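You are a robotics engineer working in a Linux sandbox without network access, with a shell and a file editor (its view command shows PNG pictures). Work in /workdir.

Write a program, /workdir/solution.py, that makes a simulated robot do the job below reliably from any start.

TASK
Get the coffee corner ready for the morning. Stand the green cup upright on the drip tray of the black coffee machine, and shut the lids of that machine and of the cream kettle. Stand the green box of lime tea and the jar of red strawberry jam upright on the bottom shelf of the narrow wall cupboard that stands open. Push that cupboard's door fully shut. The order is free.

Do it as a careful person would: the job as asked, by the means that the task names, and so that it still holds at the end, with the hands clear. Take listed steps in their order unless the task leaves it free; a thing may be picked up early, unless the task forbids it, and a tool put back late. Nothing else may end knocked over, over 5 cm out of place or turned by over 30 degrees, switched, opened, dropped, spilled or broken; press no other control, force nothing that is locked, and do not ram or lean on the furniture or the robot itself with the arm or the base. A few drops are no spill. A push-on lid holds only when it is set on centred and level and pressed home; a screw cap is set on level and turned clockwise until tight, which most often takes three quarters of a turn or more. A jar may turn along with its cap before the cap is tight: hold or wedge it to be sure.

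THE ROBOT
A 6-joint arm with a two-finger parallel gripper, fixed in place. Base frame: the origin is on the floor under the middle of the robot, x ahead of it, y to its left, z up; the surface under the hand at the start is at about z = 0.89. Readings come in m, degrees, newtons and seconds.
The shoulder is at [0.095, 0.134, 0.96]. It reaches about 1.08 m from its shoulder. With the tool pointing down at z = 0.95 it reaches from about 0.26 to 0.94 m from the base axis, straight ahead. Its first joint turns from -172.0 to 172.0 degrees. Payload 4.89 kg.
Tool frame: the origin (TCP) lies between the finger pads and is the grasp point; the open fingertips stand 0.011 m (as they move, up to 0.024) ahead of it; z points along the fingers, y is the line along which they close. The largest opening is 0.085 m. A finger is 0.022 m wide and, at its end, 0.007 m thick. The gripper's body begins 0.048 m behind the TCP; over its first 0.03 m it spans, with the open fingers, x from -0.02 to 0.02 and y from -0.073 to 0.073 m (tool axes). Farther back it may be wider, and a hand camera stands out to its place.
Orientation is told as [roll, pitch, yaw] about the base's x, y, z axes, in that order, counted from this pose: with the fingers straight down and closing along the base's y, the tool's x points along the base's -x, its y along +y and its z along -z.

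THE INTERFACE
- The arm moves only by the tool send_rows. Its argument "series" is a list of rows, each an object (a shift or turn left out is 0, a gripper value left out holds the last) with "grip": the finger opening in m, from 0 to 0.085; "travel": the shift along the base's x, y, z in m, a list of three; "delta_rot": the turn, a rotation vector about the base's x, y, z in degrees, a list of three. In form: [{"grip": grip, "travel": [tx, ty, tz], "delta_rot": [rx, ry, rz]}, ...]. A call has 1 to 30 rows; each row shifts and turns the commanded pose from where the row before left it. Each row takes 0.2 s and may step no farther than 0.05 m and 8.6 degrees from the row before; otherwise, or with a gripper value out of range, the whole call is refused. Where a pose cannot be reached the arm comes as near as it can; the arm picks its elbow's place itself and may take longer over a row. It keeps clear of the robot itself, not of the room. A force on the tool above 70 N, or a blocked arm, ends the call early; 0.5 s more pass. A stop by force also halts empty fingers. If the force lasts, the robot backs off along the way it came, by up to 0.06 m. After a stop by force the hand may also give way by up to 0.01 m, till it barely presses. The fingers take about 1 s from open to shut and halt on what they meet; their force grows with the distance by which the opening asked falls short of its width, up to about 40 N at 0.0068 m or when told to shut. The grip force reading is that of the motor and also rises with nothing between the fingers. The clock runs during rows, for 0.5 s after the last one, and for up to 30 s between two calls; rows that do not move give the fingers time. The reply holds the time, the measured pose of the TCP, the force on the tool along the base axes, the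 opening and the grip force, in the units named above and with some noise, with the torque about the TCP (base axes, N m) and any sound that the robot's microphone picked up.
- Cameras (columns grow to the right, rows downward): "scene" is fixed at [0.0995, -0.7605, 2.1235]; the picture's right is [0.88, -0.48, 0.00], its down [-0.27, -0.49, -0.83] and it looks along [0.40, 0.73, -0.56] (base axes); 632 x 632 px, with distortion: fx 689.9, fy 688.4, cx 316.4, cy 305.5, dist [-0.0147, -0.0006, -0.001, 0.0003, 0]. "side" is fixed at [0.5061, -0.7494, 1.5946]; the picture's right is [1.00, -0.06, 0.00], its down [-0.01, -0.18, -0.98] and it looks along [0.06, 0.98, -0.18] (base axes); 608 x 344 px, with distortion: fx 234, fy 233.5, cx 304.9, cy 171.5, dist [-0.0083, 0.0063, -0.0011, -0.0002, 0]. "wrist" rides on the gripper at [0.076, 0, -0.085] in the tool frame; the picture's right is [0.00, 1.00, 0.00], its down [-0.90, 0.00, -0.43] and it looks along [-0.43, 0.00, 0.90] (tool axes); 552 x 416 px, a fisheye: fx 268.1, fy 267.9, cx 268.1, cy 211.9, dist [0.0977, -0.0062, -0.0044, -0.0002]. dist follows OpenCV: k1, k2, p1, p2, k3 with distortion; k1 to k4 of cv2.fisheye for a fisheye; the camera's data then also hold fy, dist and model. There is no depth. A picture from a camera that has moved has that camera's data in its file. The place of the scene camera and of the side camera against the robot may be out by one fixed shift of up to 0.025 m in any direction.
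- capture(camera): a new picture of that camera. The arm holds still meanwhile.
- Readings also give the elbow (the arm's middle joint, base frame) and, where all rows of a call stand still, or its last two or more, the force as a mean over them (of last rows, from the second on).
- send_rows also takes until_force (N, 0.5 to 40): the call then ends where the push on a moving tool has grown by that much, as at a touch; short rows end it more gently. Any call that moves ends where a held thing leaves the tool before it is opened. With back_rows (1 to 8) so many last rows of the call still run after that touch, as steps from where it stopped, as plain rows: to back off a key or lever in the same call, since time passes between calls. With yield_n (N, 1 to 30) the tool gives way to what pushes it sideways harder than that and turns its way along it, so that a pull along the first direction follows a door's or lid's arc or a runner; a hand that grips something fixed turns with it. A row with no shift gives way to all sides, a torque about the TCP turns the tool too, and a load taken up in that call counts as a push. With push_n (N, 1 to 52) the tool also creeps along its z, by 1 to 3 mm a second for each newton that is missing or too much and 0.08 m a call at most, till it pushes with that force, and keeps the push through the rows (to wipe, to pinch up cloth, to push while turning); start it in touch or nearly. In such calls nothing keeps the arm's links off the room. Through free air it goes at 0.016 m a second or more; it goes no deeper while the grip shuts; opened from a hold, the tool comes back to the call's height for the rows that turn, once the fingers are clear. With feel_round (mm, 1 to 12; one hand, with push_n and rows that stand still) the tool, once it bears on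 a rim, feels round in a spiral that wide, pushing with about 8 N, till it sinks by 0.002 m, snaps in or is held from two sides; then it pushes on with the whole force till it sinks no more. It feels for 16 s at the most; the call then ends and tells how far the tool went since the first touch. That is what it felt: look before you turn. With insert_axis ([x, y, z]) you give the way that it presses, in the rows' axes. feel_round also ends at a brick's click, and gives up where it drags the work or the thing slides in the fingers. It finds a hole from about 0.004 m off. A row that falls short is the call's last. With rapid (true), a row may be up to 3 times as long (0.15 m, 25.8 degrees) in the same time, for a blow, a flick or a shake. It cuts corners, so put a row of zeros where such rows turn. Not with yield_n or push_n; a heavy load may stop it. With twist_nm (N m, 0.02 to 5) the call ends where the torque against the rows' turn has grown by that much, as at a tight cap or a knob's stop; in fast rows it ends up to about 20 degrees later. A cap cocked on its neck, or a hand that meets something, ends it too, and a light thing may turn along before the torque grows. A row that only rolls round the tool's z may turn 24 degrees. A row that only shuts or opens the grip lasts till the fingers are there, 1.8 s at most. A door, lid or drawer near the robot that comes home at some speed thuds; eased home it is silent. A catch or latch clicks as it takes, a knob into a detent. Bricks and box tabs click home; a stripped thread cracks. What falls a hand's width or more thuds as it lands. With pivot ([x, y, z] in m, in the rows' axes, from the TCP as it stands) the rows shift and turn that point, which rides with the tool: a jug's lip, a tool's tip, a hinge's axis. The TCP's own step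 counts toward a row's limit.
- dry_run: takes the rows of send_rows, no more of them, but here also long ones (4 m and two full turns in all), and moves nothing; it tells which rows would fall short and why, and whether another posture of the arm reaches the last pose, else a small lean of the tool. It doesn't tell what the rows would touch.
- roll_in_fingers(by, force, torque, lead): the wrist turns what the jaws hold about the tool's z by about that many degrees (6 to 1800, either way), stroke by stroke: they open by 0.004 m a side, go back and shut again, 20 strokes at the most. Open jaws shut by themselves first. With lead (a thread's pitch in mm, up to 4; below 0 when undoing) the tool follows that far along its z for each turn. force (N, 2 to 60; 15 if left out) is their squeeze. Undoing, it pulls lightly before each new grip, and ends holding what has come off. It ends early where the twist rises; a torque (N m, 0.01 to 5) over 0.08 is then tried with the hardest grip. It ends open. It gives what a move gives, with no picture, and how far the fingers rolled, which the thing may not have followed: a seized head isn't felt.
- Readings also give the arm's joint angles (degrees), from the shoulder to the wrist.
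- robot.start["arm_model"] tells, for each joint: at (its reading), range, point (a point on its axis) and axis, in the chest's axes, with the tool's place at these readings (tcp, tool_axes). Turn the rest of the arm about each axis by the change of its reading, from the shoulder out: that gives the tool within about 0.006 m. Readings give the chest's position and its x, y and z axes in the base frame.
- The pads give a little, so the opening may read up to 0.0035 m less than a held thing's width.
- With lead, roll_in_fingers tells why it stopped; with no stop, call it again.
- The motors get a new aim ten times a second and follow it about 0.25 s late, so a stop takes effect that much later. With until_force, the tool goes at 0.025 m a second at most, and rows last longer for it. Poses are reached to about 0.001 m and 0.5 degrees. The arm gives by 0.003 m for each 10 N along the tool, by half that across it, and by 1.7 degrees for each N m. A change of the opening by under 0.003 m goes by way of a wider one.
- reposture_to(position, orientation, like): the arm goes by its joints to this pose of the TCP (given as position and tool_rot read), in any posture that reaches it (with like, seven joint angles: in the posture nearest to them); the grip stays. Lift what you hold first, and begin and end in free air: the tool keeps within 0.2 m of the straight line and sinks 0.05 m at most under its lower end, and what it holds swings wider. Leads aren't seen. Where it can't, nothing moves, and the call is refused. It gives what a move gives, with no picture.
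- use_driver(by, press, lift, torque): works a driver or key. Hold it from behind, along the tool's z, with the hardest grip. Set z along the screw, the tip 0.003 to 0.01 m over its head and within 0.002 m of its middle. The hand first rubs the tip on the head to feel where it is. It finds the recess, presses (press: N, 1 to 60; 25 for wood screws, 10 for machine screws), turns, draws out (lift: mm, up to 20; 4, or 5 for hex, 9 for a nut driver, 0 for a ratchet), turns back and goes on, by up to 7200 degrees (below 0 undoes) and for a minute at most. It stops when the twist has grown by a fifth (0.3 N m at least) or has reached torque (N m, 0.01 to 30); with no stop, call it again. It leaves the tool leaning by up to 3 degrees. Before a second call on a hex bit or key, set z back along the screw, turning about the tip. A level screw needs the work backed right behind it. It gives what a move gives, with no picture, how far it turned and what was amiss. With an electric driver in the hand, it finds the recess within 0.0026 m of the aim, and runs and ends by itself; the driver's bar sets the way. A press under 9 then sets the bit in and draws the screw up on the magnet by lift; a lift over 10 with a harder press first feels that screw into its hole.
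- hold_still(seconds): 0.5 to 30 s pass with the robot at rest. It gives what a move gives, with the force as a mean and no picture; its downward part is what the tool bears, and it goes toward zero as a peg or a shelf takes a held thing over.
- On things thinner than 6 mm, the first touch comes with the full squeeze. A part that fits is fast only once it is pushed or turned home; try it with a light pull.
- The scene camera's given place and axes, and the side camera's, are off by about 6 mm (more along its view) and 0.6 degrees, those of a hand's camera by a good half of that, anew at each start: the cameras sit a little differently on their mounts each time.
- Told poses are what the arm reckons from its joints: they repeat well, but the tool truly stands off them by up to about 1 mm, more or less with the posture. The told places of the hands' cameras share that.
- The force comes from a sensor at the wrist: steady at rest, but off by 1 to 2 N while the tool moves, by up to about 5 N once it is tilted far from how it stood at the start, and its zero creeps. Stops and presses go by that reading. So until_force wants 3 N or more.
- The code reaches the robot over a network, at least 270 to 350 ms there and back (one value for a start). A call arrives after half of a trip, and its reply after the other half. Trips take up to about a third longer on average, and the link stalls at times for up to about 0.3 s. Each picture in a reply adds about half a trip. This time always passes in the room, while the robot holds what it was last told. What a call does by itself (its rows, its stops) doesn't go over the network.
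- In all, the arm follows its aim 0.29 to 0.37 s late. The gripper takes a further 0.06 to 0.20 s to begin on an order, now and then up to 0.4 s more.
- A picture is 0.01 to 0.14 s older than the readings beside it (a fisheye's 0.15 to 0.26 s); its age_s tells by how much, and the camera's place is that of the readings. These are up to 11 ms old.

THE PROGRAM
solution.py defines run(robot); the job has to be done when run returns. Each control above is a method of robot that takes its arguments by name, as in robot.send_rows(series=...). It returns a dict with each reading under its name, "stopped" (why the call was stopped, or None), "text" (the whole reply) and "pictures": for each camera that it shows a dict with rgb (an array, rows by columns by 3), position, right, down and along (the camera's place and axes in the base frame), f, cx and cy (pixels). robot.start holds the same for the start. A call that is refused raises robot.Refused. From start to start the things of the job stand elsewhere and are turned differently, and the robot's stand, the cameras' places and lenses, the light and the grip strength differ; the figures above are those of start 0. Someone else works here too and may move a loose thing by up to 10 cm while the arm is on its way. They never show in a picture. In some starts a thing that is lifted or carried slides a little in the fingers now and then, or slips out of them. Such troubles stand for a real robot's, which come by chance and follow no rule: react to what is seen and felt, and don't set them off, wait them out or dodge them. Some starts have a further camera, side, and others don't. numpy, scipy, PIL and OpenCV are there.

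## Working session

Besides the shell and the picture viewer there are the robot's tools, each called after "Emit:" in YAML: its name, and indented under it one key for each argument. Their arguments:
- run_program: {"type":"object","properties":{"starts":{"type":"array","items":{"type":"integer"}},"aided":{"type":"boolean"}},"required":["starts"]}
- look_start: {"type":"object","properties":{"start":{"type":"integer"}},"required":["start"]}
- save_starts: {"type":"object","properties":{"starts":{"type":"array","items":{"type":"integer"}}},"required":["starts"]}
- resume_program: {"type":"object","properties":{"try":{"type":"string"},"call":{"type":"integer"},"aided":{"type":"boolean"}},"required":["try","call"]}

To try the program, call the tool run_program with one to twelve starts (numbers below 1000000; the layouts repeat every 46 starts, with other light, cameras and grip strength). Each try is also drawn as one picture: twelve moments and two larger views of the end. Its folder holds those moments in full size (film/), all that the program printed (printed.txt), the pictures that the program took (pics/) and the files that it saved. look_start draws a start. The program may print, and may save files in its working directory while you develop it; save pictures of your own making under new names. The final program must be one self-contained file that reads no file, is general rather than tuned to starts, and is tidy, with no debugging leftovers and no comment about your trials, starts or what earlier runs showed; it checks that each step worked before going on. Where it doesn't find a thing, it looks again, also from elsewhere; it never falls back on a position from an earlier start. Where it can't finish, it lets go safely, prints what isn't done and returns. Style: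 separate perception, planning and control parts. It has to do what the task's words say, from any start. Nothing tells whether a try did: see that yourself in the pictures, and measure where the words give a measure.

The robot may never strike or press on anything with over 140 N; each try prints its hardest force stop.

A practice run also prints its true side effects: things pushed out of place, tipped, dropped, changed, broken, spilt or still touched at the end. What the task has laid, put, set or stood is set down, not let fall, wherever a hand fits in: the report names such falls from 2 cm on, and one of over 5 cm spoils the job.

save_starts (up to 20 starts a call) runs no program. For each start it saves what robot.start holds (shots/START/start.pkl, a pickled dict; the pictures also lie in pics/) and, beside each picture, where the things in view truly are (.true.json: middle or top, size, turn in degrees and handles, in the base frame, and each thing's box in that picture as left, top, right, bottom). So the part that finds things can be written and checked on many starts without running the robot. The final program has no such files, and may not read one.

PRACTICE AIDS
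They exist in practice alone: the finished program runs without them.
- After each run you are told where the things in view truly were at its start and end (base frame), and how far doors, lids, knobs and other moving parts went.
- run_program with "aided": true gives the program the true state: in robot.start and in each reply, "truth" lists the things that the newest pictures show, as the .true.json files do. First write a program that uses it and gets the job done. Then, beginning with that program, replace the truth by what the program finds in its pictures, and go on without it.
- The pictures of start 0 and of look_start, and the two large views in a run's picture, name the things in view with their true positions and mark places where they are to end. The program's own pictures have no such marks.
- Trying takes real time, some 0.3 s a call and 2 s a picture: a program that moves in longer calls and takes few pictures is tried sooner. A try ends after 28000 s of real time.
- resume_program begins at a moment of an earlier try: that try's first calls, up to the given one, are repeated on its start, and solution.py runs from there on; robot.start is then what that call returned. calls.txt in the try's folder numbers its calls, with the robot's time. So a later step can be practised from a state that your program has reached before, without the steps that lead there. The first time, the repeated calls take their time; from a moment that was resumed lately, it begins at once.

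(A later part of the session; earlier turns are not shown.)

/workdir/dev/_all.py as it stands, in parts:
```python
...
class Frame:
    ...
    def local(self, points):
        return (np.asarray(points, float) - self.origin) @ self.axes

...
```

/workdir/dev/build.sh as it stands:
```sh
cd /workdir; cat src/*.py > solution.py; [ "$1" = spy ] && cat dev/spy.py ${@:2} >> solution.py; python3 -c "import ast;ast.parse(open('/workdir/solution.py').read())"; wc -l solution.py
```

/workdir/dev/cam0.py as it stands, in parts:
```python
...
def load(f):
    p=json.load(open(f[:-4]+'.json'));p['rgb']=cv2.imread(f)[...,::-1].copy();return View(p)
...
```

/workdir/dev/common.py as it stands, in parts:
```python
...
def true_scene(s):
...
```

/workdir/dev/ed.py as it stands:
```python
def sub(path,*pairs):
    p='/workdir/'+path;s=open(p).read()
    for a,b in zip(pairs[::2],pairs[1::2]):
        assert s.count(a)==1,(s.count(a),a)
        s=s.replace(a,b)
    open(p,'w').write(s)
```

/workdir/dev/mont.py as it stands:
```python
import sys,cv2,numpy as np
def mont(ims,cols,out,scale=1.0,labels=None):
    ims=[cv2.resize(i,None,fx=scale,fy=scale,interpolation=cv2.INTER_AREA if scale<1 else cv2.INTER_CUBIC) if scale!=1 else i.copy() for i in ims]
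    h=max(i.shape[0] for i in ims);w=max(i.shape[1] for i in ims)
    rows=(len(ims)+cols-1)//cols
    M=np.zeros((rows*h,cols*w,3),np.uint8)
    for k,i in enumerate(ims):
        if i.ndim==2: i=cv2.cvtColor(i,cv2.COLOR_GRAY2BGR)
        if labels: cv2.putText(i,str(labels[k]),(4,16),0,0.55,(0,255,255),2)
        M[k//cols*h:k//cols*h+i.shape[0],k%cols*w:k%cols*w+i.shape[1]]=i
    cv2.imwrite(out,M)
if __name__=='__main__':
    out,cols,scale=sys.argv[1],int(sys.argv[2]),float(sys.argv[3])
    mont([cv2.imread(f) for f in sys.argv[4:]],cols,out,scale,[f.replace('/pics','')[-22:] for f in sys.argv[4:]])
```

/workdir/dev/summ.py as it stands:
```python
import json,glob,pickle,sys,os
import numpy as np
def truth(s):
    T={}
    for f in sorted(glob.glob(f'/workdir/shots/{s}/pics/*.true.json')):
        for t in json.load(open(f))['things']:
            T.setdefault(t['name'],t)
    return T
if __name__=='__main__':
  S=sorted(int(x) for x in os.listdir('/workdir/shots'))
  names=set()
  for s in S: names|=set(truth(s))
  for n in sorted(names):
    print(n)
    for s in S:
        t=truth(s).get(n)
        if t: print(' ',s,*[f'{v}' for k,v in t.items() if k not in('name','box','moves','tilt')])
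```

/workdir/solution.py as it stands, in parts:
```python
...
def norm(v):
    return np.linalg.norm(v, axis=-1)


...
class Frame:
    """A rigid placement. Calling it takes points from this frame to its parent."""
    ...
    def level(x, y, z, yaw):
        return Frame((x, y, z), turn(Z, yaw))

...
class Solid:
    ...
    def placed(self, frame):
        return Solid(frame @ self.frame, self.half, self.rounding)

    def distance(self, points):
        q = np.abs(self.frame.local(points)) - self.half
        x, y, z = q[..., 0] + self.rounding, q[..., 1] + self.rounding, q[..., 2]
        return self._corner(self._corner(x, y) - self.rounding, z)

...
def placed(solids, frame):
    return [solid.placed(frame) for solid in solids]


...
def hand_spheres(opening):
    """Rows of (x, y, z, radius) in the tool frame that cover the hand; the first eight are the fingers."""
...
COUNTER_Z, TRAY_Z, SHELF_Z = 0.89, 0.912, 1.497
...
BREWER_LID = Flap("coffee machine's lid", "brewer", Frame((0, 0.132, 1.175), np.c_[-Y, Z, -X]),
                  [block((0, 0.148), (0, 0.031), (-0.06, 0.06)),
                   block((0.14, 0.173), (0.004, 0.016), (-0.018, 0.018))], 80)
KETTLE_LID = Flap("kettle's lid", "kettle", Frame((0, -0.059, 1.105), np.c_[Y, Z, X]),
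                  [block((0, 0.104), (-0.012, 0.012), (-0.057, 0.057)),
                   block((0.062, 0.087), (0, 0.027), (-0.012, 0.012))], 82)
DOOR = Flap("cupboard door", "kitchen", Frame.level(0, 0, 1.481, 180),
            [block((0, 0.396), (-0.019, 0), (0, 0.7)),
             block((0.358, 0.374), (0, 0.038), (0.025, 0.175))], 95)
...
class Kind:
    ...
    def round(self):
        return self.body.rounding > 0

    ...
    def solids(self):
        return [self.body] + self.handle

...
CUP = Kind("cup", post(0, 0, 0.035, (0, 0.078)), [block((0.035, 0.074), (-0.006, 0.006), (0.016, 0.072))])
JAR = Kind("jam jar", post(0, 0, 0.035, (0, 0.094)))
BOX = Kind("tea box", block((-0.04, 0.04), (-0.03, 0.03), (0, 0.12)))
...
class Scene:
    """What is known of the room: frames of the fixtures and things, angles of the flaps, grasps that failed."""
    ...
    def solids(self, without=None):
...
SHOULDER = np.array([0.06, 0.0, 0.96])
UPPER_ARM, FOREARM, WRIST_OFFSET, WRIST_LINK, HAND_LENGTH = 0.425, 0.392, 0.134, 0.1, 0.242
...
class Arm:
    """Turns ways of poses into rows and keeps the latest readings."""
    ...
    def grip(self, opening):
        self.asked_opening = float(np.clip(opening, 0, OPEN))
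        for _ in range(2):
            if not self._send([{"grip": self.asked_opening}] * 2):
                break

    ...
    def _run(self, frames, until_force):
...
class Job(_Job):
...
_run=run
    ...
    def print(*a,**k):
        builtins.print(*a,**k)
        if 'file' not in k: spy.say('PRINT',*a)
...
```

```bash
cd /workdir; cat > dev/probe3.py <<'E'


import pickle
def fk(q):
    q1,q2,q3,q4,q5,q6=np.radians(q)
    out=np.array([np.cos(q1),np.sin(q1),0]);side=np.cross(Z,out)
    elbow=SHOULDER+UPPER_ARM*(out*np.sin(q2)+Z*np.cos(q2));fa=out*np.sin(q2+q3)+Z*np.cos(q2+q3)
    wrist=elbow+FOREARM*fa;knee=wrist+WRIST_OFFSET*side;dip=q2+q3-q4
    link=out*np.cos(dip)-Z*np.sin(dip);centre=knee+0.1*link
    f=np.cos(q5)*side+np.sin(q5)*(-out*np.sin(dip)-Z*np.cos(dip));x=-np.cos(q6)*link+np.sin(q6)*np.cross(link,f)
    return dict(out=out,side=side,elbow=elbow,fa=fa,wrist=wrist,knee=knee,link=link,centre=centre,tool=Frame(centre+HAND_LENGTH*f,np.c_[x,np.cross(f,x),f]))
def balls(q):
    k=fk(q);h=hand_spheres(0.0)
    arm=np.vstack([np.c_[np.linspace(k['elbow'],k['wrist'],12),np.full(12,.048)],np.c_[np.linspace(k['wrist']-.01*k['side'],k['knee'],6),np.full(6,.044)],np.c_[np.linspace(k['knee']-.018*k['link'],k['centre'],5),np.full(5,.044)]])
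    hand=np.c_[k['tool'](h[:,:3]),h[:,3]]
    return np.vstack([arm,hand[h[:,2]<-0.16]]),hand[h[:,2]>=-0.16]
def gap(b,solids): return min((s.distance(b[:,:3])-b[:,3]).min() for s in solids)
def conf(P,u,v,z,dip,q5,q6):
    d=P[:2]-SHOULDER[:2];R=norm(d);q1=np.arctan2(d[1],d[0])-np.arcsin(v/R);r=np.sqrt(R*R-v*v)-u;h=z-SHOULDER[2]
    q3=np.arccos((r*r+h*h-UPPER_ARM**2-FOREARM**2)/(2*UPPER_ARM*FOREARM));q2=np.arctan2(r,h)-np.arctan2(FOREARM*np.sin(q3),UPPER_ARM+FOREARM*np.cos(q3))
    q=np.degrees([q1,q2,q3]);return np.r_[q,q[1]+q[2]-dip,q5,q6]
def probes():
    L=[]
    for u in (-0.16,-0.12,-0.08,-0.06,-0.04,-0.02,0,0.02,0.04,0.06,0.07,0.08,0.09): L.append((u,0.007,-110,60,0))
    for v in (-0.09,-0.08,-0.07,-0.06,-0.04,-0.02,0.04,0.06,0.08,0.09,0.1,0.11,0.134,0.16,0.18,0.19,0.2): L.append((-0.02,v,-110,60,0))
    for dip,q5 in ((-90,40),(-70,25),(-45,20),(-20,15),(0,15)):
        for v in (0.11,0.134,0.18): L.append((0,v,dip,q5,0))
    for dip in (0,20,45,70,90):
        L.append((0.1*np.cos(np.radians(dip)),0.115,dip,15,0))
    for v in (0.03,0.045,0.06,0.08,0.134,0.18): L.append((0,v,90,15,0))
    return L
def run(robot):
    arm=Arm(robot);T={t['name']:t for t in robot.start['truth']}
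    K=Frame.level(*T['narrow wall cupboard door']['pivot'][:2],0,T['coffee brewer cup tray']['yaw']+6)
    sc=Scene(K,K@Frame.level(-0.301,0.023,0,-6),K@Frame.level(-0.106,0.087,0,-10)@Frame((0,0.059,0)),{BREWER_LID:75,KETTLE_LID:75,DOOR:90})
    def update():
        T.update({t['name']:t for t in arm.reading.get('truth') or []})
        for k,n in {CUP:'coffee cup',JAR:'jam jar',BOX:'lime tea box'}.items(): sc.things[k]=Frame.level(*T[n]['centre'][:2],COUNTER_Z,T[n]['yaw'])@Frame((-0.0195*(k is CUP),0,0))
    update();arm.grip(0);out=[]
    def now(): return np.delete(arm.reading['joint angles'],2)
    def move(q,step=4):
        q0=now();n=int(np.abs(q-q0).sum()/step)+1;fr=[fk(a)['tool'] for a in np.linspace(q0,q,n+1)[1:]]
        for i in range(0,n,26): st=arm._run(fr[i:i+26],None)
        return st
    todo=[('plane',K((x,y,0)),(0,0,-110,60,0)) for x,y in ((-0.56,-0.262),(-0.48,-0.26),(0.0,-0.12))][:0]+[('jar',None,p) for p in probes()]
    for what,P,(u,v,dip,q5,q6) in todo:
        P=sc.things[JAR].origin.copy();jar=placed(JAR.solids,sc.things[JAR]);others=sc.solids(without=JAR)
        z=1.3
        while z>0.99 and gap(balls(conf(P,u,v,z,dip,q5,q6))[0],jar)>0.04: z-=0.002
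        up=conf(P,u,v,max(z+0.02,1.2),dip,q5,q6)
        if min(gap(np.vstack(balls(a)),others) for a in np.linspace(now(),up,8))<0.01: print('skip',u,v,dip);continue
        move(up);move(conf(P,u,v,z,dip,q5,q6));why='none'
        while z>0.985:
            z-=0.003;q=conf(P,u,v,z,dip,q5,q6);a,h=balls(q)
            if gap(h,others+jar)<0.004 or gap(a,others)<0.025: why='other';break
            st=move(q);update();txt=[l for l in arm.reading['text'].split('\n') if 'leant' in l]
            moved=norm(sc.things[JAR].origin-P)>0.0012 or T['jam jar']['tilt']>0
            if txt or st or moved or norm(np.array(arm.reading['wrist_force']))>9: why=f"{txt} {st} moved={moved} F={arm.reading['wrist_force']}";break
        k=fk(now());print(u,v,dip,q5,'wrist over top %.1f'%((k['wrist'][2]-0.984)*1000),'model gap %.1f'%(gap(balls(now())[0],placed(JAR.solids,sc.things[JAR]))*1000),why,P.round(3))
        out.append(dict(p=(u,v,dip,q5),q=now(),jar=sc.things[JAR].origin,why=why));pickle.dump(out,open('probe.pkl','wb'))
        move(conf(P,u,v,z+0.02,dip,q5,q6));move(up);update()
        if T['jam jar']['tilt']>20: break
E
cat src/*.py dev/probe3.py > solution.py; python3 - <<'E'
import sys;sys.path.insert(0,'/workdir/dev');sys.path.insert(0,'/workdir')
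import common as C
from solution import *
sc=C.true_scene(11);P=sc.things[C.JAR].origin
others=sc.solids(without=C.JAR)
for p in probes():
    q=conf(P,p[0],p[1],1.05 if p[2]<10 else 1.13,*p[2:]);q2=conf(P,p[0],p[1],1.2,*p[2:]);print(p,q.round(),round(gap(np.vstack(balls(q)),others),3),round(gap(np.vstack(balls(q2)),others),3))
print(fk([-14.62,-8.73,85.23,76.52,90,-14.61])['tool'].origin,fk([-14.62,-8.73,85.23,76.52,90,-14.61])['tool'].axes)
E
```

```text
(-0.16, 0.007, -110, 60, 0) [ 15.  40.  87. 237.  60.   0.] -0.051 -0.033
(-0.12, 0.007, -110, 60, 0) [ 15.  36.  94. 240.  60.   0.] -0.061 -0.006
(-0.08, 0.007, -110, 60, 0) [ 15.  32. 102. 244.  60.   0.] -0.048 0.011
(-0.06, 0.007, -110, 60, 0) [ 15.  30. 105. 245.  60.   0.] -0.035 0.027
(-0.04, 0.007, -110, 60, 0) [ 15.  28. 109. 247.  60.   0.] -0.018 0.044
(-0.02, 0.007, -110, 60, 0) [ 15.  26. 112. 248.  60.   0.] 0.001 0.053
(0, 0.007, -110, 60, 0) [ 15.  24. 115. 250.  60.   0.] 0.02 0.065
(0.02, 0.007, -110, 60, 0) [ 15.  22. 119. 251.  60.   0.] 0.033 0.081
(0.04, 0.007, -110, 60, 0) [ 15.  20. 122. 252.  60.   0.] 0.046 0.093
(0.06, 0.007, -110, 60, 0) [ 15.  18. 125. 253.  60.   0.] 0.059 0.093
(0.07, 0.007, -110, 60, 0) [ 15.  17. 126. 254.  60.   0.] 0.053 0.093
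(0.08, 0.007, -110, 60, 0) [ 15.  16. 128. 254.  60.   0.] 0.048 0.093
(0.09, 0.007, -110, 60, 0) [ 15.  15. 130. 255.  60.   0.] 0.044 0.093
(-0.02, -0.09, -110, 60, 0) [ 28.  25. 114. 249.  60.   0.] 0.059 0.082
(-0.02, -0.08, -110, 60, 0) [ 27.  25. 113. 249.  60.   0.] 0.064 0.082
(-0.02, -0.07, -110, 60, 0) [ 26.  25. 113. 249.  60.   0.] 0.069 0.081
(-0.02, -0.06, -110, 60, 0) [ 24.  26. 113. 248.  60.   0.] 0.064 0.081
(-0.02, -0.04, -110, 60, 0) [ 22.  26. 112. 248.  60.   0.] 0.041 0.081
(-0.02, -0.02, -110, 60, 0) [ 19.  26. 112. 248.  60.   0.] 0.024 0.075
(-0.02, 0.04, -110, 60, 0) [ 11.  26. 112. 248.  60.   0.] -0.01 0.033
(-0.02, 0.06, -110, 60, 0) [  8.  26. 113. 248.  60.   0.] -0.003 0.036
(-0.02, 0.08, -110, 60, 0) [  5.  25. 113. 249.  60.   0.] 0.006 0.043
(-0.02, 0.09, -110, 60, 0) [  4.  25. 114. 249.  60.   0.] 0.008 0.051
(-0.02, 0.1, -110, 60, 0) [  3.  25. 114. 249.  60.   0.] 0.012 0.062
(-0.02, 0.11, -110, 60, 0) [  1.  25. 115. 249.  60.   0.] 0.01 0.072
(-0.02, 0.134, -110, 60, 0) [ -2.  24. 116. 250.  60.   0.] 0.003 0.094
(-0.02, 0.16, -110, 60, 0) [ -6.  23. 117. 250.  60.   0.] 0.009 0.1
(-0.02, 0.18, -110, 60, 0) [ -9.  22. 119. 251.  60.   0.] 0.017 0.106
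(-0.02, 0.19, -110, 60, 0) [-10.  22. 119. 251.  60.   0.] 0.019 0.111
(-0.02, 0.2, -110, 60, 0) [-12.  21. 120. 251.  60.   0.] 0.023 0.116
(0, 0.11, -90, 40, 0) [  1.  23. 118. 230.  40.   0.] -0.034 0.038
(0, 0.134, -90, 40, 0) [ -2.  22. 119. 231.  40.   0.] -0.033 0.05
(0, 0.18, -90, 40, 0) [ -9.  20. 122. 232.  40.   0.] 0.028 0.086
(0, 0.11, -70, 25, 0) [  1.  23. 118. 210.  25.   0.] -0.047 0.044
(0, 0.134, -70, 25, 0) [ -2.  22. 119. 211.  25.   0.] -0.051 0.054
(0, 0.18, -70, 25, 0) [ -9.  20. 122. 212.  25.   0.] -0.016 0.073
(0, 0.11, -45, 20, 0) [  1.  23. 118. 185.  20.   0.] -0.025 0.015
(0, 0.134, -45, 20, 0) [ -2.  22. 119. 186.  20.   0.] -0.027 0.018
(0, 0.18, -45, 20, 0) [ -9.  20. 122. 187.  20.   0.] -0.006 0.023
(0, 0.11, -20, 15, 0) [  1.  23. 118. 160.  15.   0.] -0.015 -0.023
(0, 0.134, -20, 15, 0) [ -2.  22. 119. 161.  15.   0.] -0.013 -0.022
(0, 0.18, -20, 15, 0) [ -9.  20. 122. 162.  15.   0.] 0.005 -0.015
(0, 0.11, 0, 15, 0) [  1.  23. 118. 140.  15.   0.] -0.001 -0.024
(0, 0.134, 0, 15, 0) [ -2.  22. 119. 141.  15.   0.] 0.001 -0.025
(0, 0.18, 0, 15, 0) [ -9.  20. 122. 142.  15.   0.] 0.026 -0.025
(np.float64(0.1), 0.115, 0, 15, 0) [  1.  13. 133. 146.  15.   0.] 0.06 0.053
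(np.float64(0.09396926207859085), 0.115, 20, 15, 0) [  1.   3. 128. 110.  15.   0.] 0.067 0.065
(np.float64(0.07071067811865477), 0.115, 45, 15, 0) [  1.   6. 125.  85.  15.   0.] 0.08 0.084
(np.float64(0.03420201433256689), 0.115, 70, 15, 0) [  1.  10. 119.  59.  15.   0.] 0.066 0.084
(np.float64(6.123233995736766e-18), 0.115, 90, 15, 0) [  1.  14. 114.  38.  15.   0.] 0.075 0.084
(0, 0.03, 90, 15, 0) [ 12.  16. 112.  38.  15.   0.] 0.061 0.103
(0, 0.045, 90, 15, 0) [ 10.  16. 112.  38.  15.   0.] 0.061 0.106
(0, 0.06, 90, 15, 0) [  8.  15. 112.  38.  15.   0.] 0.062 0.108
(0, 0.08, 90, 15, 0) [  5.  15. 113.  38.  15.   0.] 0.066 0.096
(0, 0.134, 90, 15, 0) [ -2.  13. 115.  38.  15.   0.] 0.081 0.083
(0, 0.18, 90, 15, 0) [ -9.  11. 118.  39.  15.   0.] 0.06 0.093
[0.497 0.024 1.23 ] [[-1.  0.  0.]
 [ 0.  1. -0.]
 [-0. -0. -1.]]
```

```bash
cd /workdir; python3 - <<'E'
import sys;sys.path.insert(0,'/workdir/dev')
from ed import sub
sub('/workdir/dev/probe3.py',"        z=1.3\n","        z=1.3;q5=max(range(15,150,10),key=lambda a:min(0.06,*[gap(np.vstack(balls(conf(P,u,v,zz,dip,a,q6))),others) for zz in ((1.05,1.12,1.2) if dip<10 else (1.13,1.2))])-1e-5*abs(a-now()[4]))\n")
s=open('/workdir/dev/probe3.py').read().replace('-110,60,0','-120,60,0');open('/workdir/dev/probe3.py','w').write(s)
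E
cat src/*.py dev/probe3.py > solution.py; grep -n "q5=max" solution.py
```

```text
Traceback (most recent call last):
  File "<stdin>", line 3, in <module>
  File "/workdir/dev/ed.py", line 2, in sub
    p='/workdir/'+path;s=open(p).read()
                         ~~~~^^^
FileNotFoundError: [Errno 2] No such file or directory: '/workdir//workdir/dev/probe3.py'
```

Emit:
run_program:
  starts: [28]
  aided: true

```text
start 28: the program ran to its end; ended at 1072 s after 543 calls; force stops 8, the hardest at 114 N; side effects: brewer was pushed out of place; picture: runs/013_start28/film.png
truly, at the start (base frame, m): coffee brewer lid middle [0.731, 0.361, 1.251], turned to 75.0 degrees (shut 0.0, open 80.0); kettle lid middle [0.826, 0.195, 1.161], turned to 75.0 degrees (shut 0.0, open 82.0); jam jar middle [0.463, 0.067, 0.937], turned 155.0 degrees; lime tea box middle [0.58, -0.011, 0.95], turned -142.0 degrees; coffee cup middle [0.365, 0.306, 0.929], turned 118.0 degrees; coffee brewer cup tray top [0.63, 0.28, 0.912], turned -51.0 degrees; narrow wall cupboard door middle [0.679, -0.083, 1.828], turned to 90.0 degrees (shut 0.0, open 95.0); coffee brewer cup button middle [0.636, 0.251, 1.13], slid to -0.0 (shut 0.0, open 0.002); coffee brewer power button middle [0.603, 0.292, 1.13], slid to -0.0 (shut 0.0, open 0.002); coffee brewer middle [0.701, 0.338, 1.031], turned -51.0 degrees
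truly, at the end (base frame, m): coffee brewer lid middle [0.714, 0.352, 1.192], turned to -0.0 degrees (shut 0.0, open 80.0); kettle lid middle [0.826, 0.195, 1.161], turned to 75.0 degrees (shut 0.0, open 82.0); jam jar middle [0.465, 0.067, 0.937], turned 156.0 degrees; lime tea box middle [0.58, -0.011, 0.95], turned -142.0 degrees; coffee cup middle [0.365, 0.306, 0.929], turned 118.0 degrees; coffee brewer cup tray top [0.666, 0.32, 0.912], turned -57.0 degrees; narrow wall cupboard door middle [0.679, -0.083, 1.828], turned to 90.0 degrees (shut 0.0, open 95.0); coffee brewer power button middle [0.64, 0.335, 1.13], slid to -0.0 (shut 0.0, open 0.002); coffee brewer cup button middle [0.668, 0.291, 1.13], slid to -0.0 (shut 0.0, open 0.002); coffee brewer middle [0.743, 0.37, 1.031], turned -57.0 degrees; kettle switch middle [0.762, 0.27, 0.928], turned to 0.0 degrees (shut 0.0, open 14.0); dishwasher start button middle [0.314, 0.177, 0.771], slid to -0.0 (shut 0.0, open 0.002); kettle middle [0.837, 0.204, 1.004], turned -145.0 degrees; brewer water tank middle [0.841, 0.422, 1.012], turned -46.0 degrees
truly, parts that move: coffee brewer lid turns from 0 (shut) to 80 (open) degrees: 75 at the start, -0 to 75 on the way, -0 at the end; kettle lid turns from 0 (shut) to 82 (open) degrees: 75 at the start, 75 to 75 on the way, 75 at the end; narrow wall cupboard door turns from 0 (shut) to 95 (open) degrees: 90 at the start, 90 to 90 on the way, 90 at the end; coffee brewer cup button slides from 0 (shut) to 2 (open) mm: -0 at the start, -0 to -0 on the way, -0 at the end; coffee brewer power button slides from 0 (shut) to 2 (open) mm: -0 at the start, -0 to -0 on the way, -0 at the end; kettle switch turns from 0 (shut) to 14 (open) degrees: 0 at the start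, 0 to 0 on the way, 0 at the end; dishwasher start button slides from 0 (shut) to 2 (open) mm: -0 at the start, -0 to -0 on the way, -0 at the end
 gap 39.9 other [0.466 0.067 0.89 ]
0 0.18 -90 40 wrist over top 56.7 model gap -3.9 ['the forearm leant on something, up to 41 N'] None moved=True F=[1.0, -2.3, -3.9] [0.466 0.067 0.89 ]
0 0.11 -70 25 wrist over top 136.5 model gap 74.7 other [0.465 0.068 0.89 ]
0 0.134 -70 25 wrist over top 136.4 model gap 74.8 other [0.465 0.068 0.89 ]
0 0.18 -70 25 wrist over top 60.3 model gap 0.6 ['the forearm leant on something, up to 22 N'] None moved=False F=[0.2, -3.6, -3.2] [0.465 0.068 0.89 ]
0 0.11 -45 20 wrist over top 192.8 model gap 135.0 other [0.465 0.068 0.89 ]
0 0.134 -45 20 wrist over top 168.3 model gap 111.3 other [0.465 0.068 0.89 ]
0 0.18 -45 20 wrist over top 69.2 model gap 14.7 ['the forearm leant on something, up to 80 N'] stopped in row 3: the arm was blocked (forearm on something outside); the commanded pose is now the measured one moved=False F=[0.3, -3.9, -3.7] [0.465 0.068 0.89 ]
skip 0 0.11 -20
skip 0 0.134 -20
skip 0 0.18 -20
skip 0 0.11 0
skip 0 0.134 0
0 0.18 0 15 wrist over top 83.6 model gap 40.4 other [0.466 0.068 0.89 ]
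0.1 0.115 0 15 wrist over top 40.2 model gap -1.9 ['the wrist leant on something, up to 17 N'] None moved=False F=[-1.0, -3.8, -3.5] [0.466 0.068 0.89 ]
0.09396926207859085 0.115 20 15 wrist over top 75.1 model gap -2.4 ['the wrist leant on something, up to 34 N'] None moved=False F=[-1.0, -3.8, -3.9] [0.467 0.068 0.89 ]
0.07071067811865477 0.115 45 15 wrist over top 111.3 model gap -3.0 ['the wrist leant on something, up to 46 N'] None moved=False F=[-0.9, -3.6, -4.3] [0.467 0.068 0.89 ]
0.03420201433256689 0.115 70 15 wrist over top 132.0 model gap -5.6 ['the wrist leant on something, up to 23 N'] None moved=False F=[-0.4, -3.2, -3.8] [0.465 0.067 0.89 ]
6.123233995736766e-18 0.115 90 15 wrist over top 138.6 model gap -5.4 ['the wrist leant on something, up to 6 N'] None moved=False F=[-0.3, -3.0, -3.8] [0.465 0.067 0.89 ]
0 0.03 90 15 wrist over top 146.7 model gap 28.1 other [0.465 0.067 0.89 ]
0 0.045 90 15 wrist over top 143.3 model gap 15.3 other [0.465 0.067 0.89 ]
0 0.06 90 15 wrist over top 144.0 model gap 8.1 other [0.465 0.067 0.89 ]
0 0.08 90 15 wrist over top 137.6 model gap -3.3 ['the wrist leant on something, up to 50 N'] None moved=True F=[-0.6, -2.4, -4.8] [0.465 0.067 0.89 ]
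0 0.134 90 15 wrist over top 138.5 model gap -5.5 ['the wrist leant on something, up to 14 N'] None moved=False F=[-0.4, -3.1, -4.0] [0.465 0.067 0.89 ]
0 0.18 90 15 wrist over top 143.8 model gap 1.3 other [0.465 0.067 0.89 ]
```

```bash
cd /workdir; cut -c1-230 runs/013_start28/printed.txt | head -36; cat dev/ed.py; bash dev/build.sh spy
```

```text
skip -0.16 0.007 -110
skip -0.12 0.007 -110
-0.08 0.007 -110 60 wrist over top 172.5 model gap 132.2 other [0.463 0.067 0.89 ]
-0.06 0.007 -110 60 wrist over top 84.4 model gap 39.2 other [0.463 0.067 0.89 ]
-0.04 0.007 -110 60 wrist over top 85.9 model gap 38.1 other [0.463 0.067 0.89 ]
-0.02 0.007 -110 60 wrist over top 66.3 model gap 18.3 ['the forearm leant on something, up to 7 N'] None moved=False F=[0.1, -1.3, -4.8] [0.463 0.067 0.89 ]
0 0.007 -110 60 wrist over top 66.0 model gap 18.0 ['the forearm leant on something, up to 29 N'] None moved=False F=[0.3, -1.3, -5.3] [0.463 0.067 0.89 ]
0.02 0.007 -110 60 wrist over top 66.6 model gap 18.6 ['the forearm leant on something, up to 34 N'] None moved=False F=[0.1, -1.1, -4.7] [0.463 0.067 0.89 ]
0.04 0.007 -110 60 wrist over top 66.9 model gap 19.1 ['the forearm leant on something, up to 43 N'] None moved=True F=[-0.1, -1.3, -4.9] [0.463 0.067 0.89 ]
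0.06 0.007 -110 60 wrist over top 63.4 model gap 20.5 ['the forearm leant on something, up to 21 N'] None moved=False F=[0.3, -1.0, -5.1] [0.463 0.067 0.89 ]
0.07 0.007 -110 60 wrist over top 59.9 model gap 20.9 ['the forearm leant on something, up to 17 N'] None moved=False F=[0.5, -1.3, -4.7] [0.464 0.067 0.89 ]
0.08 0.007 -110 60 wrist over top 52.2 model gap 20.6 ['the forearm leant on something, up to 14 N'] None moved=False F=[0.7, -1.2, -4.9] [0.464 0.067 0.89 ]
0.09 0.007 -110 60 wrist over top 42.4 model gap 22.5 ['the forearm leant on something, up to 5 N'] None moved=False F=[-0.1, -1.3, -4.9] [0.465 0.067 0.89 ]
-0.02 -0.09 -110 60 wrist over top 68.4 model gap 38.7 other [0.466 0.067 0.89 ]
-0.02 -0.08 -110 60 wrist over top 70.8 model gap 36.1 other [0.466 0.067 0.89 ]
-0.02 -0.07 -110 60 wrist over top 69.8 model gap 31.1 other [0.466 0.067 0.89 ]
-0.02 -0.06 -110 60 wrist over top 62.0 model gap 20.1 other [0.466 0.067 0.89 ]
-0.02 -0.04 -110 60 wrist over top 63.0 model gap 15.8 ['the forearm leant on something, up to 22 N'] None moved=True F=[0.5, -1.8, -5.6] [0.466 0.067 0.89 ]
-0.02 -0.02 -110 60 wrist over top 66.2 model gap 18.2 ['the forearm leant on something, up to 26 N'] None moved=False F=[0.2, -1.7, -5.3] [0.466 0.068 0.89 ]
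-0.02 0.04 -110 60 wrist over top 75.2 model gap 27.6 other [0.466 0.067 0.89 ]
-0.02 0.06 -110 60 wrist over top 82.2 model gap 34.3 other [0.466 0.067 0.89 ]
-0.02 0.08 -110 60 wrist over top 82.7 model gap 26.8 other [0.466 0.067 0.89 ]
-0.02 0.09 -110 60 wrist over top 79.9 model gap 20.8 other [0.466 0.067 0.89 ]
-0.02 0.1 -110 60 wrist over top 73.4 model gap 13.0 other [0.466 0.067 0.89 ]
-0.02 0.11 -110 60 wrist over top 71.3 model gap 10.4 other [0.466 0.067 0.89 ]
-0.02 0.134 -110 60 wrist over top 67.6 model gap 6.6 other [0.466 0.067 0.89 ]
-0.02 0.16 -110 60 wrist over top 65.3 model gap 4.5 other [0.466 0.067 0.89 ]
-0.02 0.18 -110 60 wrist over top 78.4 model gap 20.4 other [0.466 0.067 0.89 ]
-0.02 0.19 -110 60 wrist over top 80.6 model gap 25.3 other [0.466 0.067 0.89 ]
-0.02 0.2 -110 60 wrist over top 74.0 model gap 24.5 other [0.466 0.067 0.89 ]
0 0.11 -90 40 wrist over top 101.1 model gap 39.1 other [0.466 0.067 0.89 ]
0 0.134 -90 40 wrist over top 101.9 model gap 39.9 other [0.466 0.067 0.89 ]
0 0.18 -90 40 wrist over top 56.7 model gap -3.9 ['the forearm leant on something, up to 41 N'] None moved=True F=[1.0, -2.3, -3.9] [0.466 0.067 0.89 ]
0 0.11 -70 25 wrist over top 136.5 model gap 74.7 other [0.465 0.068 0.89 ]
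0 0.134 -70 25 wrist over top 136.4 model gap 74.8 other [0.465 0.068 0.89 ]
0 0.18 -70 25 wrist over top 60.3 model gap 0.6 ['the forearm leant on something, up to 22 N'] None moved=False F=[0.2, -3.6, -3.2] [0.465 0.068 0.89 ]
def sub(path,*pairs):
    p='/workdir/'+path;s=open(p).read()
    for a,b in zip(pairs[::2],pairs[1::2]):
        assert s.count(a)==1,(s.count(a),a)
        s=s.replace(a,b)
    open(p,'w').write(s)
1767 solution.py
```

```bash
cd /workdir; grep -v "s send_rows$" runs/013_start28/calls.txt | cut -c1-200 | head -30; cat src/*.py dev/probe3.py > /tmp/p3.py; python3 - <<'E'
import sys;sys.path.insert(0,'/workdir/dev');sys.path.insert(0,'/tmp')
import common as C
from p3 import *
sc=C.true_scene(28);others=sc.solids(without=C.JAR)
for r in pickle.load(open('/workdir/runs/013_start28/probe.pkl','rb')):
    g=gap(np.vstack(balls(r['q'])),others)
    if g<0.004: print(np.round(r['p'],3),round(g,3),r['why'][:60])
E
```

```text
[  -0.06     0.007 -110.      60.   ] -0.014 other
[  -0.04     0.007 -110.      60.   ] 0.002 other
[  0.     0.11 -90.    40.  ] 0.002 other
[  0.      0.134 -45.     20.   ] -0.014 other
[ 0.     0.045 90.    15.   ] 0.003 other
```

```bash
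cd /workdir; python3 - <<'E'
s=open('/workdir/dev/probe3.py').read()
a=s.index('def probes():');b=s.index('def run(robot):')
s=s[:a]+'''def probes():
    L=[]
    for u in (-0.135,-0.12,-0.1,-0.08,-0.06): L.append((u,0.007,-115,60,0))
    for v in (-0.092,-0.085,-0.075,-0.06,0.05,0.07,0.085,0.1,0.115): L.append((0,v,-115,60,0))
    for dip in (-115,-90,-70,-45,-20,0):
        for v in (0.134,0.18,0.195): L.append((0,v,dip,60,0))
    for dip in (0,20): L.append((-0.05,0.134,dip,60,0));L.append((-0.075,0.134,dip,60,0));L.append((-0.03,0.11,dip,60,0))
    for v in (0.045,0.06): L.append((0,v,90,60,0))
    return L
def choose(P,u,v,dip,others,jar):
    best=(-1,0,0)
    for q5 in range(15,150,15):
        z=1.2
        while z>0.97 and gap(balls(conf(P,u,v,z,dip,q5,0))[0],jar)>-0.006: z-=0.006
        qs=[conf(P,u,v,zz,dip,q5,0) for zz in np.linspace(z,1.22,6)]
        g=min(min(gap(np.vstack(balls(q)),others),gap(balls(q)[1],jar)) for q in qs)
        if qs[0][3]<270 and min(g,0.04)>best[0]+1e-4: best=(min(g,0.04),q5,z)
    return best
'''+s[b:]
s=s.replace("        z=1.3\n","        z=1.3;g,q5,_=choose(P,u,v,dip,others,jar)\n        if g<0.025: print('skip',u,v,dip);continue\n")
s=s.replace("while z>0.99 and gap(balls(conf(P,u,v,z,dip,q5,q6))[0],jar)>0.04","while z>0.97 and gap(balls(conf(P,u,v,z,dip,q5,q6))[0],jar)>0.03").replace("while z>0.985:","while z>0.967:")
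s=s.replace("up=conf(P,u,v,max(z+0.02,1.2),dip,q5,q6)","up=conf(P,u,v,1.22,dip,q5,q6)").replace("np.linspace(now(),up,8))<0.01: print('skip'","np.linspace(now(),up,20))<0.025: print('skip way'").replace("gap(a,others)<0.025","gap(a,others)<0.02")
open('/workdir/dev/probe3.py','w').write(s)
E
cat src/*.py dev/probe3.py > /tmp/p3.py; timeout 560 python3 - <<'E'
import sys;sys.path.insert(0,'/workdir/dev');sys.path.insert(0,'/tmp')
import common as C
from p3 import *
for s in range(34):
    sc=C.true_scene(s);k=sc.kitchen.local(sc.things[C.JAR].origin)
    if not(k[1]<-0.2 or k[0]<-0.45): continue
    others=[o for o in sc.solids(without=C.JAR)];jar=placed(JAR.solids,sc.things[C.JAR]);P=sc.things[C.JAR].origin
    others=[o for o in others if o.distance(P+0.2*Z)<0.5]
    print(s,k.round(2),''.join('x' if choose(P,*p[:3],others,jar)[0]>=0.025 else '.' for p in probes()),flush=True)
E
```

```text
2 [-0.18 -0.23  0.89] ....x..xxxxxxxxxxxxxxxxxxx.............x
4 [-0.06 -0.22  0.89] ...............xx.xx.xx.xx..............
9 [-0.41 -0.21  0.89] .......xxxxxxxxxxxxxxxxxxx.............x
10 [-0.3  -0.21  0.89] ....x....xxxxxxxxxxxxxxxxx..............
11 [-0.25 -0.2   0.89] ....x..xxxx.....x.xx..x..x.............x
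13 [-0.3  -0.23  0.89] ...xx..xxxxxxxxxxxxxxxxxxx.............x
15 [-0.02 -0.23  0.89] ...........xxxxxxxxxxxxxxx..............
17 [-0.2  -0.2   0.89] ....x..xxxxxxxxxxxxxxxxxxx.............x
18 [-0.35 -0.2   0.89] ...xx....xxxxxxxxxxxxxxxxx..............
20 [-0.31 -0.25  0.89] .......xx..xxxxxxxxxxxxxxx..............
22 [-0.05 -0.27  0.89] ....x....xxxxxxxxxxxxxxxxxxxx..x........
23 [-0.19 -0.21  0.89] .......xxxxxxxxxxxxxxxxxxx.............x
24 [-0.18 -0.24  0.89] .............xxxxxxxxxxxxx..x...........
27 [-0.17 -0.21  0.89] ..........xxxxxxxxxxxxxxxx..............
28 [-0.27 -0.25  0.89] ...........xxxxxxxxxxxx.xx..............
29 [-0.32 -0.26  0.89] ...........xxxxxxxxxxxxxxx..............
30 [-0.39 -0.26  0.89] ............xxxxxxxxxxxxxxxxx.x.........
31 [-0.2  -0.2   0.89] .......xx..............................x
```

```bash
cd /workdir; cp /tmp/p3.py solution.py; grep -n "choose(P,u,v,dip,others,jar)" solution.py; sed -n '/^def run(robot):/,$p' dev/probe3.py | sed -n 12,34p
```

```text
1728:def choose(P,u,v,dip,others,jar):
1753:        z=1.3;g,q5,_=choose(P,u,v,dip,others,jar)
        for i in range(0,n,26): st=arm._run(fr[i:i+26],None)
        return st
    todo=[('plane',K((x,y,0)),(0,0,-110,60,0)) for x,y in ((-0.56,-0.262),(-0.48,-0.26),(0.0,-0.12))][:0]+[('jar',None,p) for p in probes()]
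    for what,P,(u,v,dip,q5,q6) in todo:
        P=sc.things[JAR].origin.copy();jar=placed(JAR.solids,sc.things[JAR]);others=sc.solids(without=JAR)
        z=1.3;g,q5,_=choose(P,u,v,dip,others,jar)
        if g<0.025: print('skip',u,v,dip);continue
        while z>0.97 and gap(balls(conf(P,u,v,z,dip,q5,q6))[0],jar)>0.03: z-=0.002
        up=conf(P,u,v,1.22,dip,q5,q6)
        if min(gap(np.vstack(balls(a)),others) for a in np.linspace(now(),up,20))<0.025: print('skip way',u,v,dip);continue
        move(up);move(conf(P,u,v,z,dip,q5,q6));why='none'
        while z>0.967:
            z-=0.003;q=conf(P,u,v,z,dip,q5,q6);a,h=balls(q)
            if gap(h,others+jar)<0.004 or gap(a,others)<0.02: why='other';break
            st=move(q);update();txt=[l for l in arm.reading['text'].split('\n') if 'leant' in l]
            moved=norm(sc.things[JAR].origin-P)>0.0012 or T['jam jar']['tilt']>0
            if txt or st or moved or norm(np.array(arm.reading['wrist_force']))>9: why=f"{txt} {st} moved={moved} F={arm.reading['wrist_force']}";break
        k=fk(now());print(u,v,dip,q5,'wrist over top %.1f'%((k['wrist'][2]-0.984)*1000),'model gap %.1f'%(gap(balls(now())[0],placed(JAR.solids,sc.things[JAR]))*1000),why,P.round(3))
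        out.append(dict(p=(u,v,dip,q5),q=now(),jar=sc.things[JAR].origin,why=why));pickle.dump(out,open('probe.pkl','wb'))
        move(conf(P,u,v,z+0.02,dip,q5,q6));move(up);update()
        if T['jam jar']['tilt']>20: break
```

Emit:
run_program:
  starts: [13,30]
  aided: true

```text
start 13: the program ran to its end; ended at 578 s after 260 calls; force stops 0; side effects: none; picture: runs/014_start13/film.png
truly, at the start (base frame, m): coffee brewer lid middle [0.695, 0.397, 1.251], turned to 75.0 degrees (shut 0.0, open 80.0); kettle lid middle [0.79, 0.231, 1.161], turned to 75.0 degrees (shut 0.0, open 82.0); jam jar middle [0.416, 0.133, 0.937], turned 112.0 degrees; narrow wall cupboard bottom shelf top [0.777, 0.353, 1.497], turned -45.0 degrees; lime tea box middle [0.671, 0.066, 0.95], turned 46.0 degrees; coffee cup middle [0.349, 0.428, 0.929], turned -162.0 degrees; coffee brewer cup tray top [0.595, 0.315, 0.912], turned -51.0 degrees; narrow wall cupboard door middle [0.644, -0.048, 1.828], turned to 90.0 degrees (shut 0.0, open 95.0); coffee brewer cup button middle [0.601, 0.287, 1.13], slid to -0.0 (shut 0.0, open 0.002); coffee brewer power button middle [0.568, 0.327, 1.13], slid to -0.0 (shut 0.0, open 0.002); coffee brewer middle [0.666, 0.373, 1.031], turned -51.0 degrees; kettle middle [0.802, 0.24, 1.004], turned -145.0 degrees; kettle switch middle [0.727, 0.305, 0.928], turned to 0.0 degrees (shut 0.0, open 14.0)
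truly, at the end (base frame, m): coffee brewer lid middle [0.695, 0.397, 1.251], turned to 75.0 degrees (shut 0.0, open 80.0); kettle lid middle [0.79, 0.231, 1.161], turned to 75.0 degrees (shut 0.0, open 82.0); jam jar middle [0.318, 0.274, 0.937], turned 49.0 degrees; narrow wall cupboard bottom shelf top [0.777, 0.353, 1.497], turned -45.0 degrees; lime tea box middle [0.671, 0.066, 0.95], turned 46.0 degrees; coffee cup middle [0.349, 0.428, 0.929], turned -162.0 degrees; coffee brewer cup tray top [0.595, 0.315, 0.912], turned -51.0 degrees; narrow wall cupboard door middle [0.644, -0.048, 1.828], turned to 90.0 degrees (shut 0.0, open 95.0); dishwasher program dial middle [0.075, 0.404, 0.777], turned to 0.0 degrees (shut 0.0, open 240.0)
truly, parts that move: coffee brewer lid turns from 0 (shut) to 80 (open) degrees: 75 at the start, 75 to 75 on the way, 75 at the end; kettle lid turns from 0 (shut) to 82 (open) degrees: 75 at the start, 75 to 75 on the way, 75 at the end; narrow wall cupboard door turns from 0 (shut) to 95 (open) degrees: 90 at the start, 90 to 90 on the way, 90 at the end; coffee brewer cup button slides from 0 (shut) to 2 (open) mm: -0 at the start, -0 to -0 on the way, -0 at the end; coffee brewer power button slides from 0 (shut) to 2 (open) mm: -0 at the start, -0 to -0 on the way, -0 at the end; kettle switch turns from 0 (shut) to 14 (open) degrees: 0 at the start, 0 to 0 on the way, 0 at the end; oven mode dial turns from 0 (shut) to 270 (open) degrees: 0 at the start, 0 to 0 on the way, 0 at the end; dishwasher program dial turns from 0 (shut) to 240 (open) degrees: 0 at the start, 0 to 0 on the way, 0 at the end
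oved=False F=[-3.6, 2.3, -0.5] [0.417 0.131 0.89 ]
0 0.1 -115 15 wrist over top 61.4 model gap 1.2 ['the forearm leant on something, up to 52 N'] None moved=True F=[-3.4, 2.4, -0.7] [0.417 0.131 0.89 ]
0 0.115 -115 15 wrist over top 61.6 model gap 1.2 ['the forearm leant on something, up to 42 N'] None moved=False F=[-2.8, 2.6, -0.6] [0.418 0.132 0.89 ]
0 0.134 -115 15 wrist over top 61.1 model gap 0.8 ['the forearm leant on something, up to 47 N'] None moved=False F=[-3.1, 2.0, -0.2] [0.419 0.132 0.89 ]
0 0.18 -115 15 wrist over top 60.7 model gap 1.9 ['the forearm leant on something, up to 10 N'] None moved=False F=[-3.2, 1.5, -0.3] [0.419 0.133 0.89 ]
0 0.195 -115 15 wrist over top 53.7 model gap 1.4 ['the forearm leant on something, up to 65 N'] None moved=False F=[-2.9, 1.9, -0.4] [0.419 0.133 0.89 ]
0 0.134 -90 15 wrist over top 56.0 model gap -6.0 ['the forearm leant on something, up to 26 N'] None moved=False F=[-2.3, 2.1, -0.1] [0.421 0.133 0.89 ]
0 0.18 -90 60 wrist over top 55.9 model gap -4.7 ['the forearm leant on something, up to 43 N'] None moved=True F=[-2.6, 0.9, 1.8] [0.422 0.133 0.89 ]
0 0.195 -90 45 wrist over top 54.0 model gap 0.3 ['the forearm leant on something, up to 30 N'] None moved=False F=[-2.7, 1.7, 0.6] [0.423 0.132 0.89 ]
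0 0.134 -70 135 wrist over top 61.8 model gap 0.8 ['the forearm leant on something, up to 41 N'] None moved=False F=[-1.7, -2.0, 2.4] [0.423 0.132 0.89 ]
0 0.18 -70 120 wrist over top 59.3 model gap -0.0 ['the forearm leant on something, up to 56 N'] None moved=True F=[-2.1, -1.4, 2.5] [0.422 0.131 0.89 ]
0 0.195 -70 45 wrist over top 53.8 model gap 1.9 ['the forearm leant on something, up to 9 N'] None moved=False F=[-2.7, 1.8, 0.7] [0.422 0.131 0.89 ]
skip 0 0.134 -45
0 0.18 -45 135 wrist over top 67.6 model gap 13.0 ['the forearm leant on something, up to 76 N'] stopped in row 3: the arm was blocked (forearm on something outside); the commanded pose is now the measured one moved=False F=[-1.4, -2.4, 1.2] [0.423 0.132 0.89 ]
0 0.195 -45 135 wrist over top 36.2 model gap -5.7 ['the forearm leant on something, up to 10 N'] None moved=True F=[-1.3, -1.7, 2.0] [0.423 0.132 0.89 ]
skip 0 0.134 -20
skip 0 0.18 -20
skip 0 0.195 -20
skip 0 0.134 0
skip 0 0.18 0
skip 0 0.195 0
skip -0.05 0.134 0
skip -0.075 0.134 0
skip -0.03 0.11 0
skip -0.05 0.134 20
skip -0.075 0.134 20
skip -0.03 0.11 20
skip 0 0.045 90
0 0.06 90 45 wrist over top 160.6 model gap 20.7 [] None moved=True F=[-2.0, 1.3, -2.7] [0.425 0.134 0.89 ]

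start 30: the program ran to its end; ended at 532 s after 256 calls; force stops 0; side effects: none; picture: runs/014_start30/film.png
truly, at the start (base frame, m): coffee brewer lid middle [0.801, 0.291, 1.251], turned to 75.0 degrees (shut 0.0, open 80.0); kettle lid middle [0.896, 0.125, 1.161], turned to 75.0 degrees (shut 0.0, open 82.0); jam jar middle [0.438, 0.078, 0.937], turned -15.0 degrees; narrow wall cupboard bottom shelf top [0.883, 0.247, 1.497], turned -45.0 degrees; lime tea box middle [0.723, -0.086, 0.95], turned -65.0 degrees; coffee cup middle [0.424, 0.212, 0.929], turned 44.0 degrees; coffee brewer cup tray top [0.701, 0.209, 0.912], turned -51.0 degrees; narrow wall cupboard door middle [0.75, -0.154, 1.828], turned to 90.0 degrees (shut 0.0, open 95.0); coffee brewer power button middle [0.674, 0.221, 1.13], slid to -0.0 (shut 0.0, open 0.002); coffee brewer cup button middle [0.707, 0.181, 1.13], slid to -0.0 (shut 0.0, open 0.002); coffee brewer middle [0.772, 0.267, 1.031], turned -51.0 degrees
truly, at the end (base frame, m): coffee brewer lid middle [0.801, 0.291, 1.251], turned to 75.0 degrees (shut 0.0, open 80.0); kettle lid middle [0.896, 0.125, 1.161], turned to 75.0 degrees (shut 0.0, open 82.0); jam jar middle [0.452, 0.078, 0.937], turned -12.0 degrees; narrow wall cupboard bottom shelf top [0.883, 0.247, 1.497], turned -45.0 degrees; lime tea box middle [0.723, -0.086, 0.95], turned -65.0 degrees; coffee cup middle [0.424, 0.212, 0.929], turned 44.0 degrees; coffee brewer cup tray top [0.701, 0.209, 0.912], turned -51.0 degrees; narrow wall cupboard door middle [0.75, -0.154, 1.828], turned to 90.0 degrees (shut 0.0, open 95.0); coffee brewer power button middle [0.674, 0.221, 1.13], slid to -0.0 (shut 0.0, open 0.002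); coffee brewer cup button middle [0.707, 0.181, 1.13], slid to -0.0 (shut 0.0, open 0.002); coffee brewer middle [0.772, 0.267, 1.031], turned -51.0 degrees; brewer water tank middle [0.848, 0.329, 1.012], turned -51.0 degrees; kettle switch middle [0.833, 0.199, 0.928], turned to 0.0 degrees (shut 0.0, open 14.0); kettle middle [0.908, 0.134, 1.004], turned -145.0 degrees; coffee brewer plug middle [1.008, 0.308, 1.135], turned -45.0 degrees; coffee brewer cord middle [0.957, 0.293, 0.947]
truly, parts that move: coffee brewer lid turns from 0 (shut) to 80 (open) degrees: 75 at the start, 75 to 75 on the way, 75 at the end; kettle lid turns from 0 (shut) to 82 (open) degrees: 75 at the start, 75 to 75 on the way, 75 at the end; narrow wall cupboard door turns from 0 (shut) to 95 (open) degrees: 90 at the start, 90 to 90 on the way, 90 at the end; coffee brewer power button slides from 0 (shut) to 2 (open) mm: -0 at the start, -0 to -0 on the way, -0 at the end; coffee brewer cup button slides from 0 (shut) to 2 (open) mm: -0 at the start, -0 to -0 on the way, -0 at the end; kettle switch turns from 0 (shut) to 14 (open) degrees: 0 at the start, 0 to 0 on the way, 0 at the end
e forearm leant on something, up to 56 N'] None moved=True F=[-1.6, 0.5, -2.5] [0.438 0.078 0.89 ]
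0 0.195 -115 15 wrist over top 49.6 model gap 0.6 ['the forearm leant on something, up to 14 N'] None moved=True F=[-1.7, 0.9, -2.0] [0.441 0.078 0.89 ]
0 0.134 -90 15 wrist over top 55.9 model gap -6.1 ['the forearm leant on something, up to 35 N'] None moved=False F=[-1.3, 1.2, -2.0] [0.442 0.081 0.89 ]
0 0.18 -90 15 wrist over top 56.2 model gap -4.2 ['the forearm leant on something, up to 5 N'] None moved=False F=[-1.2, 0.8, -1.6] [0.444 0.081 0.89 ]
0 0.195 -90 15 wrist over top 53.5 model gap 0.1 ['the forearm leant on something, up to 58 N'] None moved=False F=[-1.4, 0.6, -2.2] [0.444 0.081 0.89 ]
0 0.134 -70 15 wrist over top 61.8 model gap 0.8 ['the forearm leant on something, up to 75 N'] stopped in row 4: the arm was blocked (forearm on something outside); the commanded pose is now the measured one moved=True F=[-1.3, 0.4, -1.4] [0.444 0.081 0.89 ]
0 0.18 -70 15 wrist over top 70.6 model gap 11.7 ['the forearm leant on something, up to 75 N'] stopped in row 3: the arm was blocked (forearm on something outside); the commanded pose is now the measured one moved=True F=[-1.1, 0.7, -2.0] [0.449 0.08  0.89 ]
0 0.195 -70 15 wrist over top 54.2 model gap 1.6 ['the forearm leant on something, up to 34 N'] None moved=False F=[-1.1, 0.7, -2.2] [0.452 0.079 0.89 ]
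0 0.134 -45 15 wrist over top 60.6 model gap 4.1 ['the forearm leant on something, up to 45 N'] None moved=False F=[-0.8, 1.0, -1.4] [0.452 0.079 0.89 ]
0 0.18 -45 15 wrist over top 56.2 model gap 1.5 ['the forearm leant on something, up to 32 N'] None moved=False F=[-1.0, 0.5, -1.7] [0.451 0.079 0.89 ]
skip way 0 0.195 -45
0 0.134 -20 15 wrist over top 49.6 model gap -1.1 ['the forearm leant on something, up to 69 N'] None moved=False F=[-1.0, 0.5, -1.1] [0.452 0.079 0.89 ]
0 0.18 -20 15 wrist over top 41.1 model gap -6.6 ['the forearm leant on something, up to 45 N'] None moved=False F=[-1.2, 0.5, -0.8] [0.452 0.079 0.89 ]
0 0.195 -20 15 wrist over top 33.7 model gap -4.0 ['the forearm leant on something, up to 14 N'] None moved=False F=[-1.3, 0.4, -1.1] [0.452 0.078 0.89 ]
skip 0 0.134 0
0 0.18 0 15 wrist over top 36.0 model gap -6.8 ['the forearm leant on something, up to 34 N'] None moved=False F=[-1.2, 0.7, -1.2] [0.452 0.079 0.89 ]
skip 0 0.195 0
skip -0.05 0.134 0
skip -0.075 0.134 0
skip -0.03 0.11 0
skip -0.05 0.134 20
skip -0.075 0.134 20
skip -0.03 0.11 20
skip 0 0.045 90
skip 0 0.06 90
```

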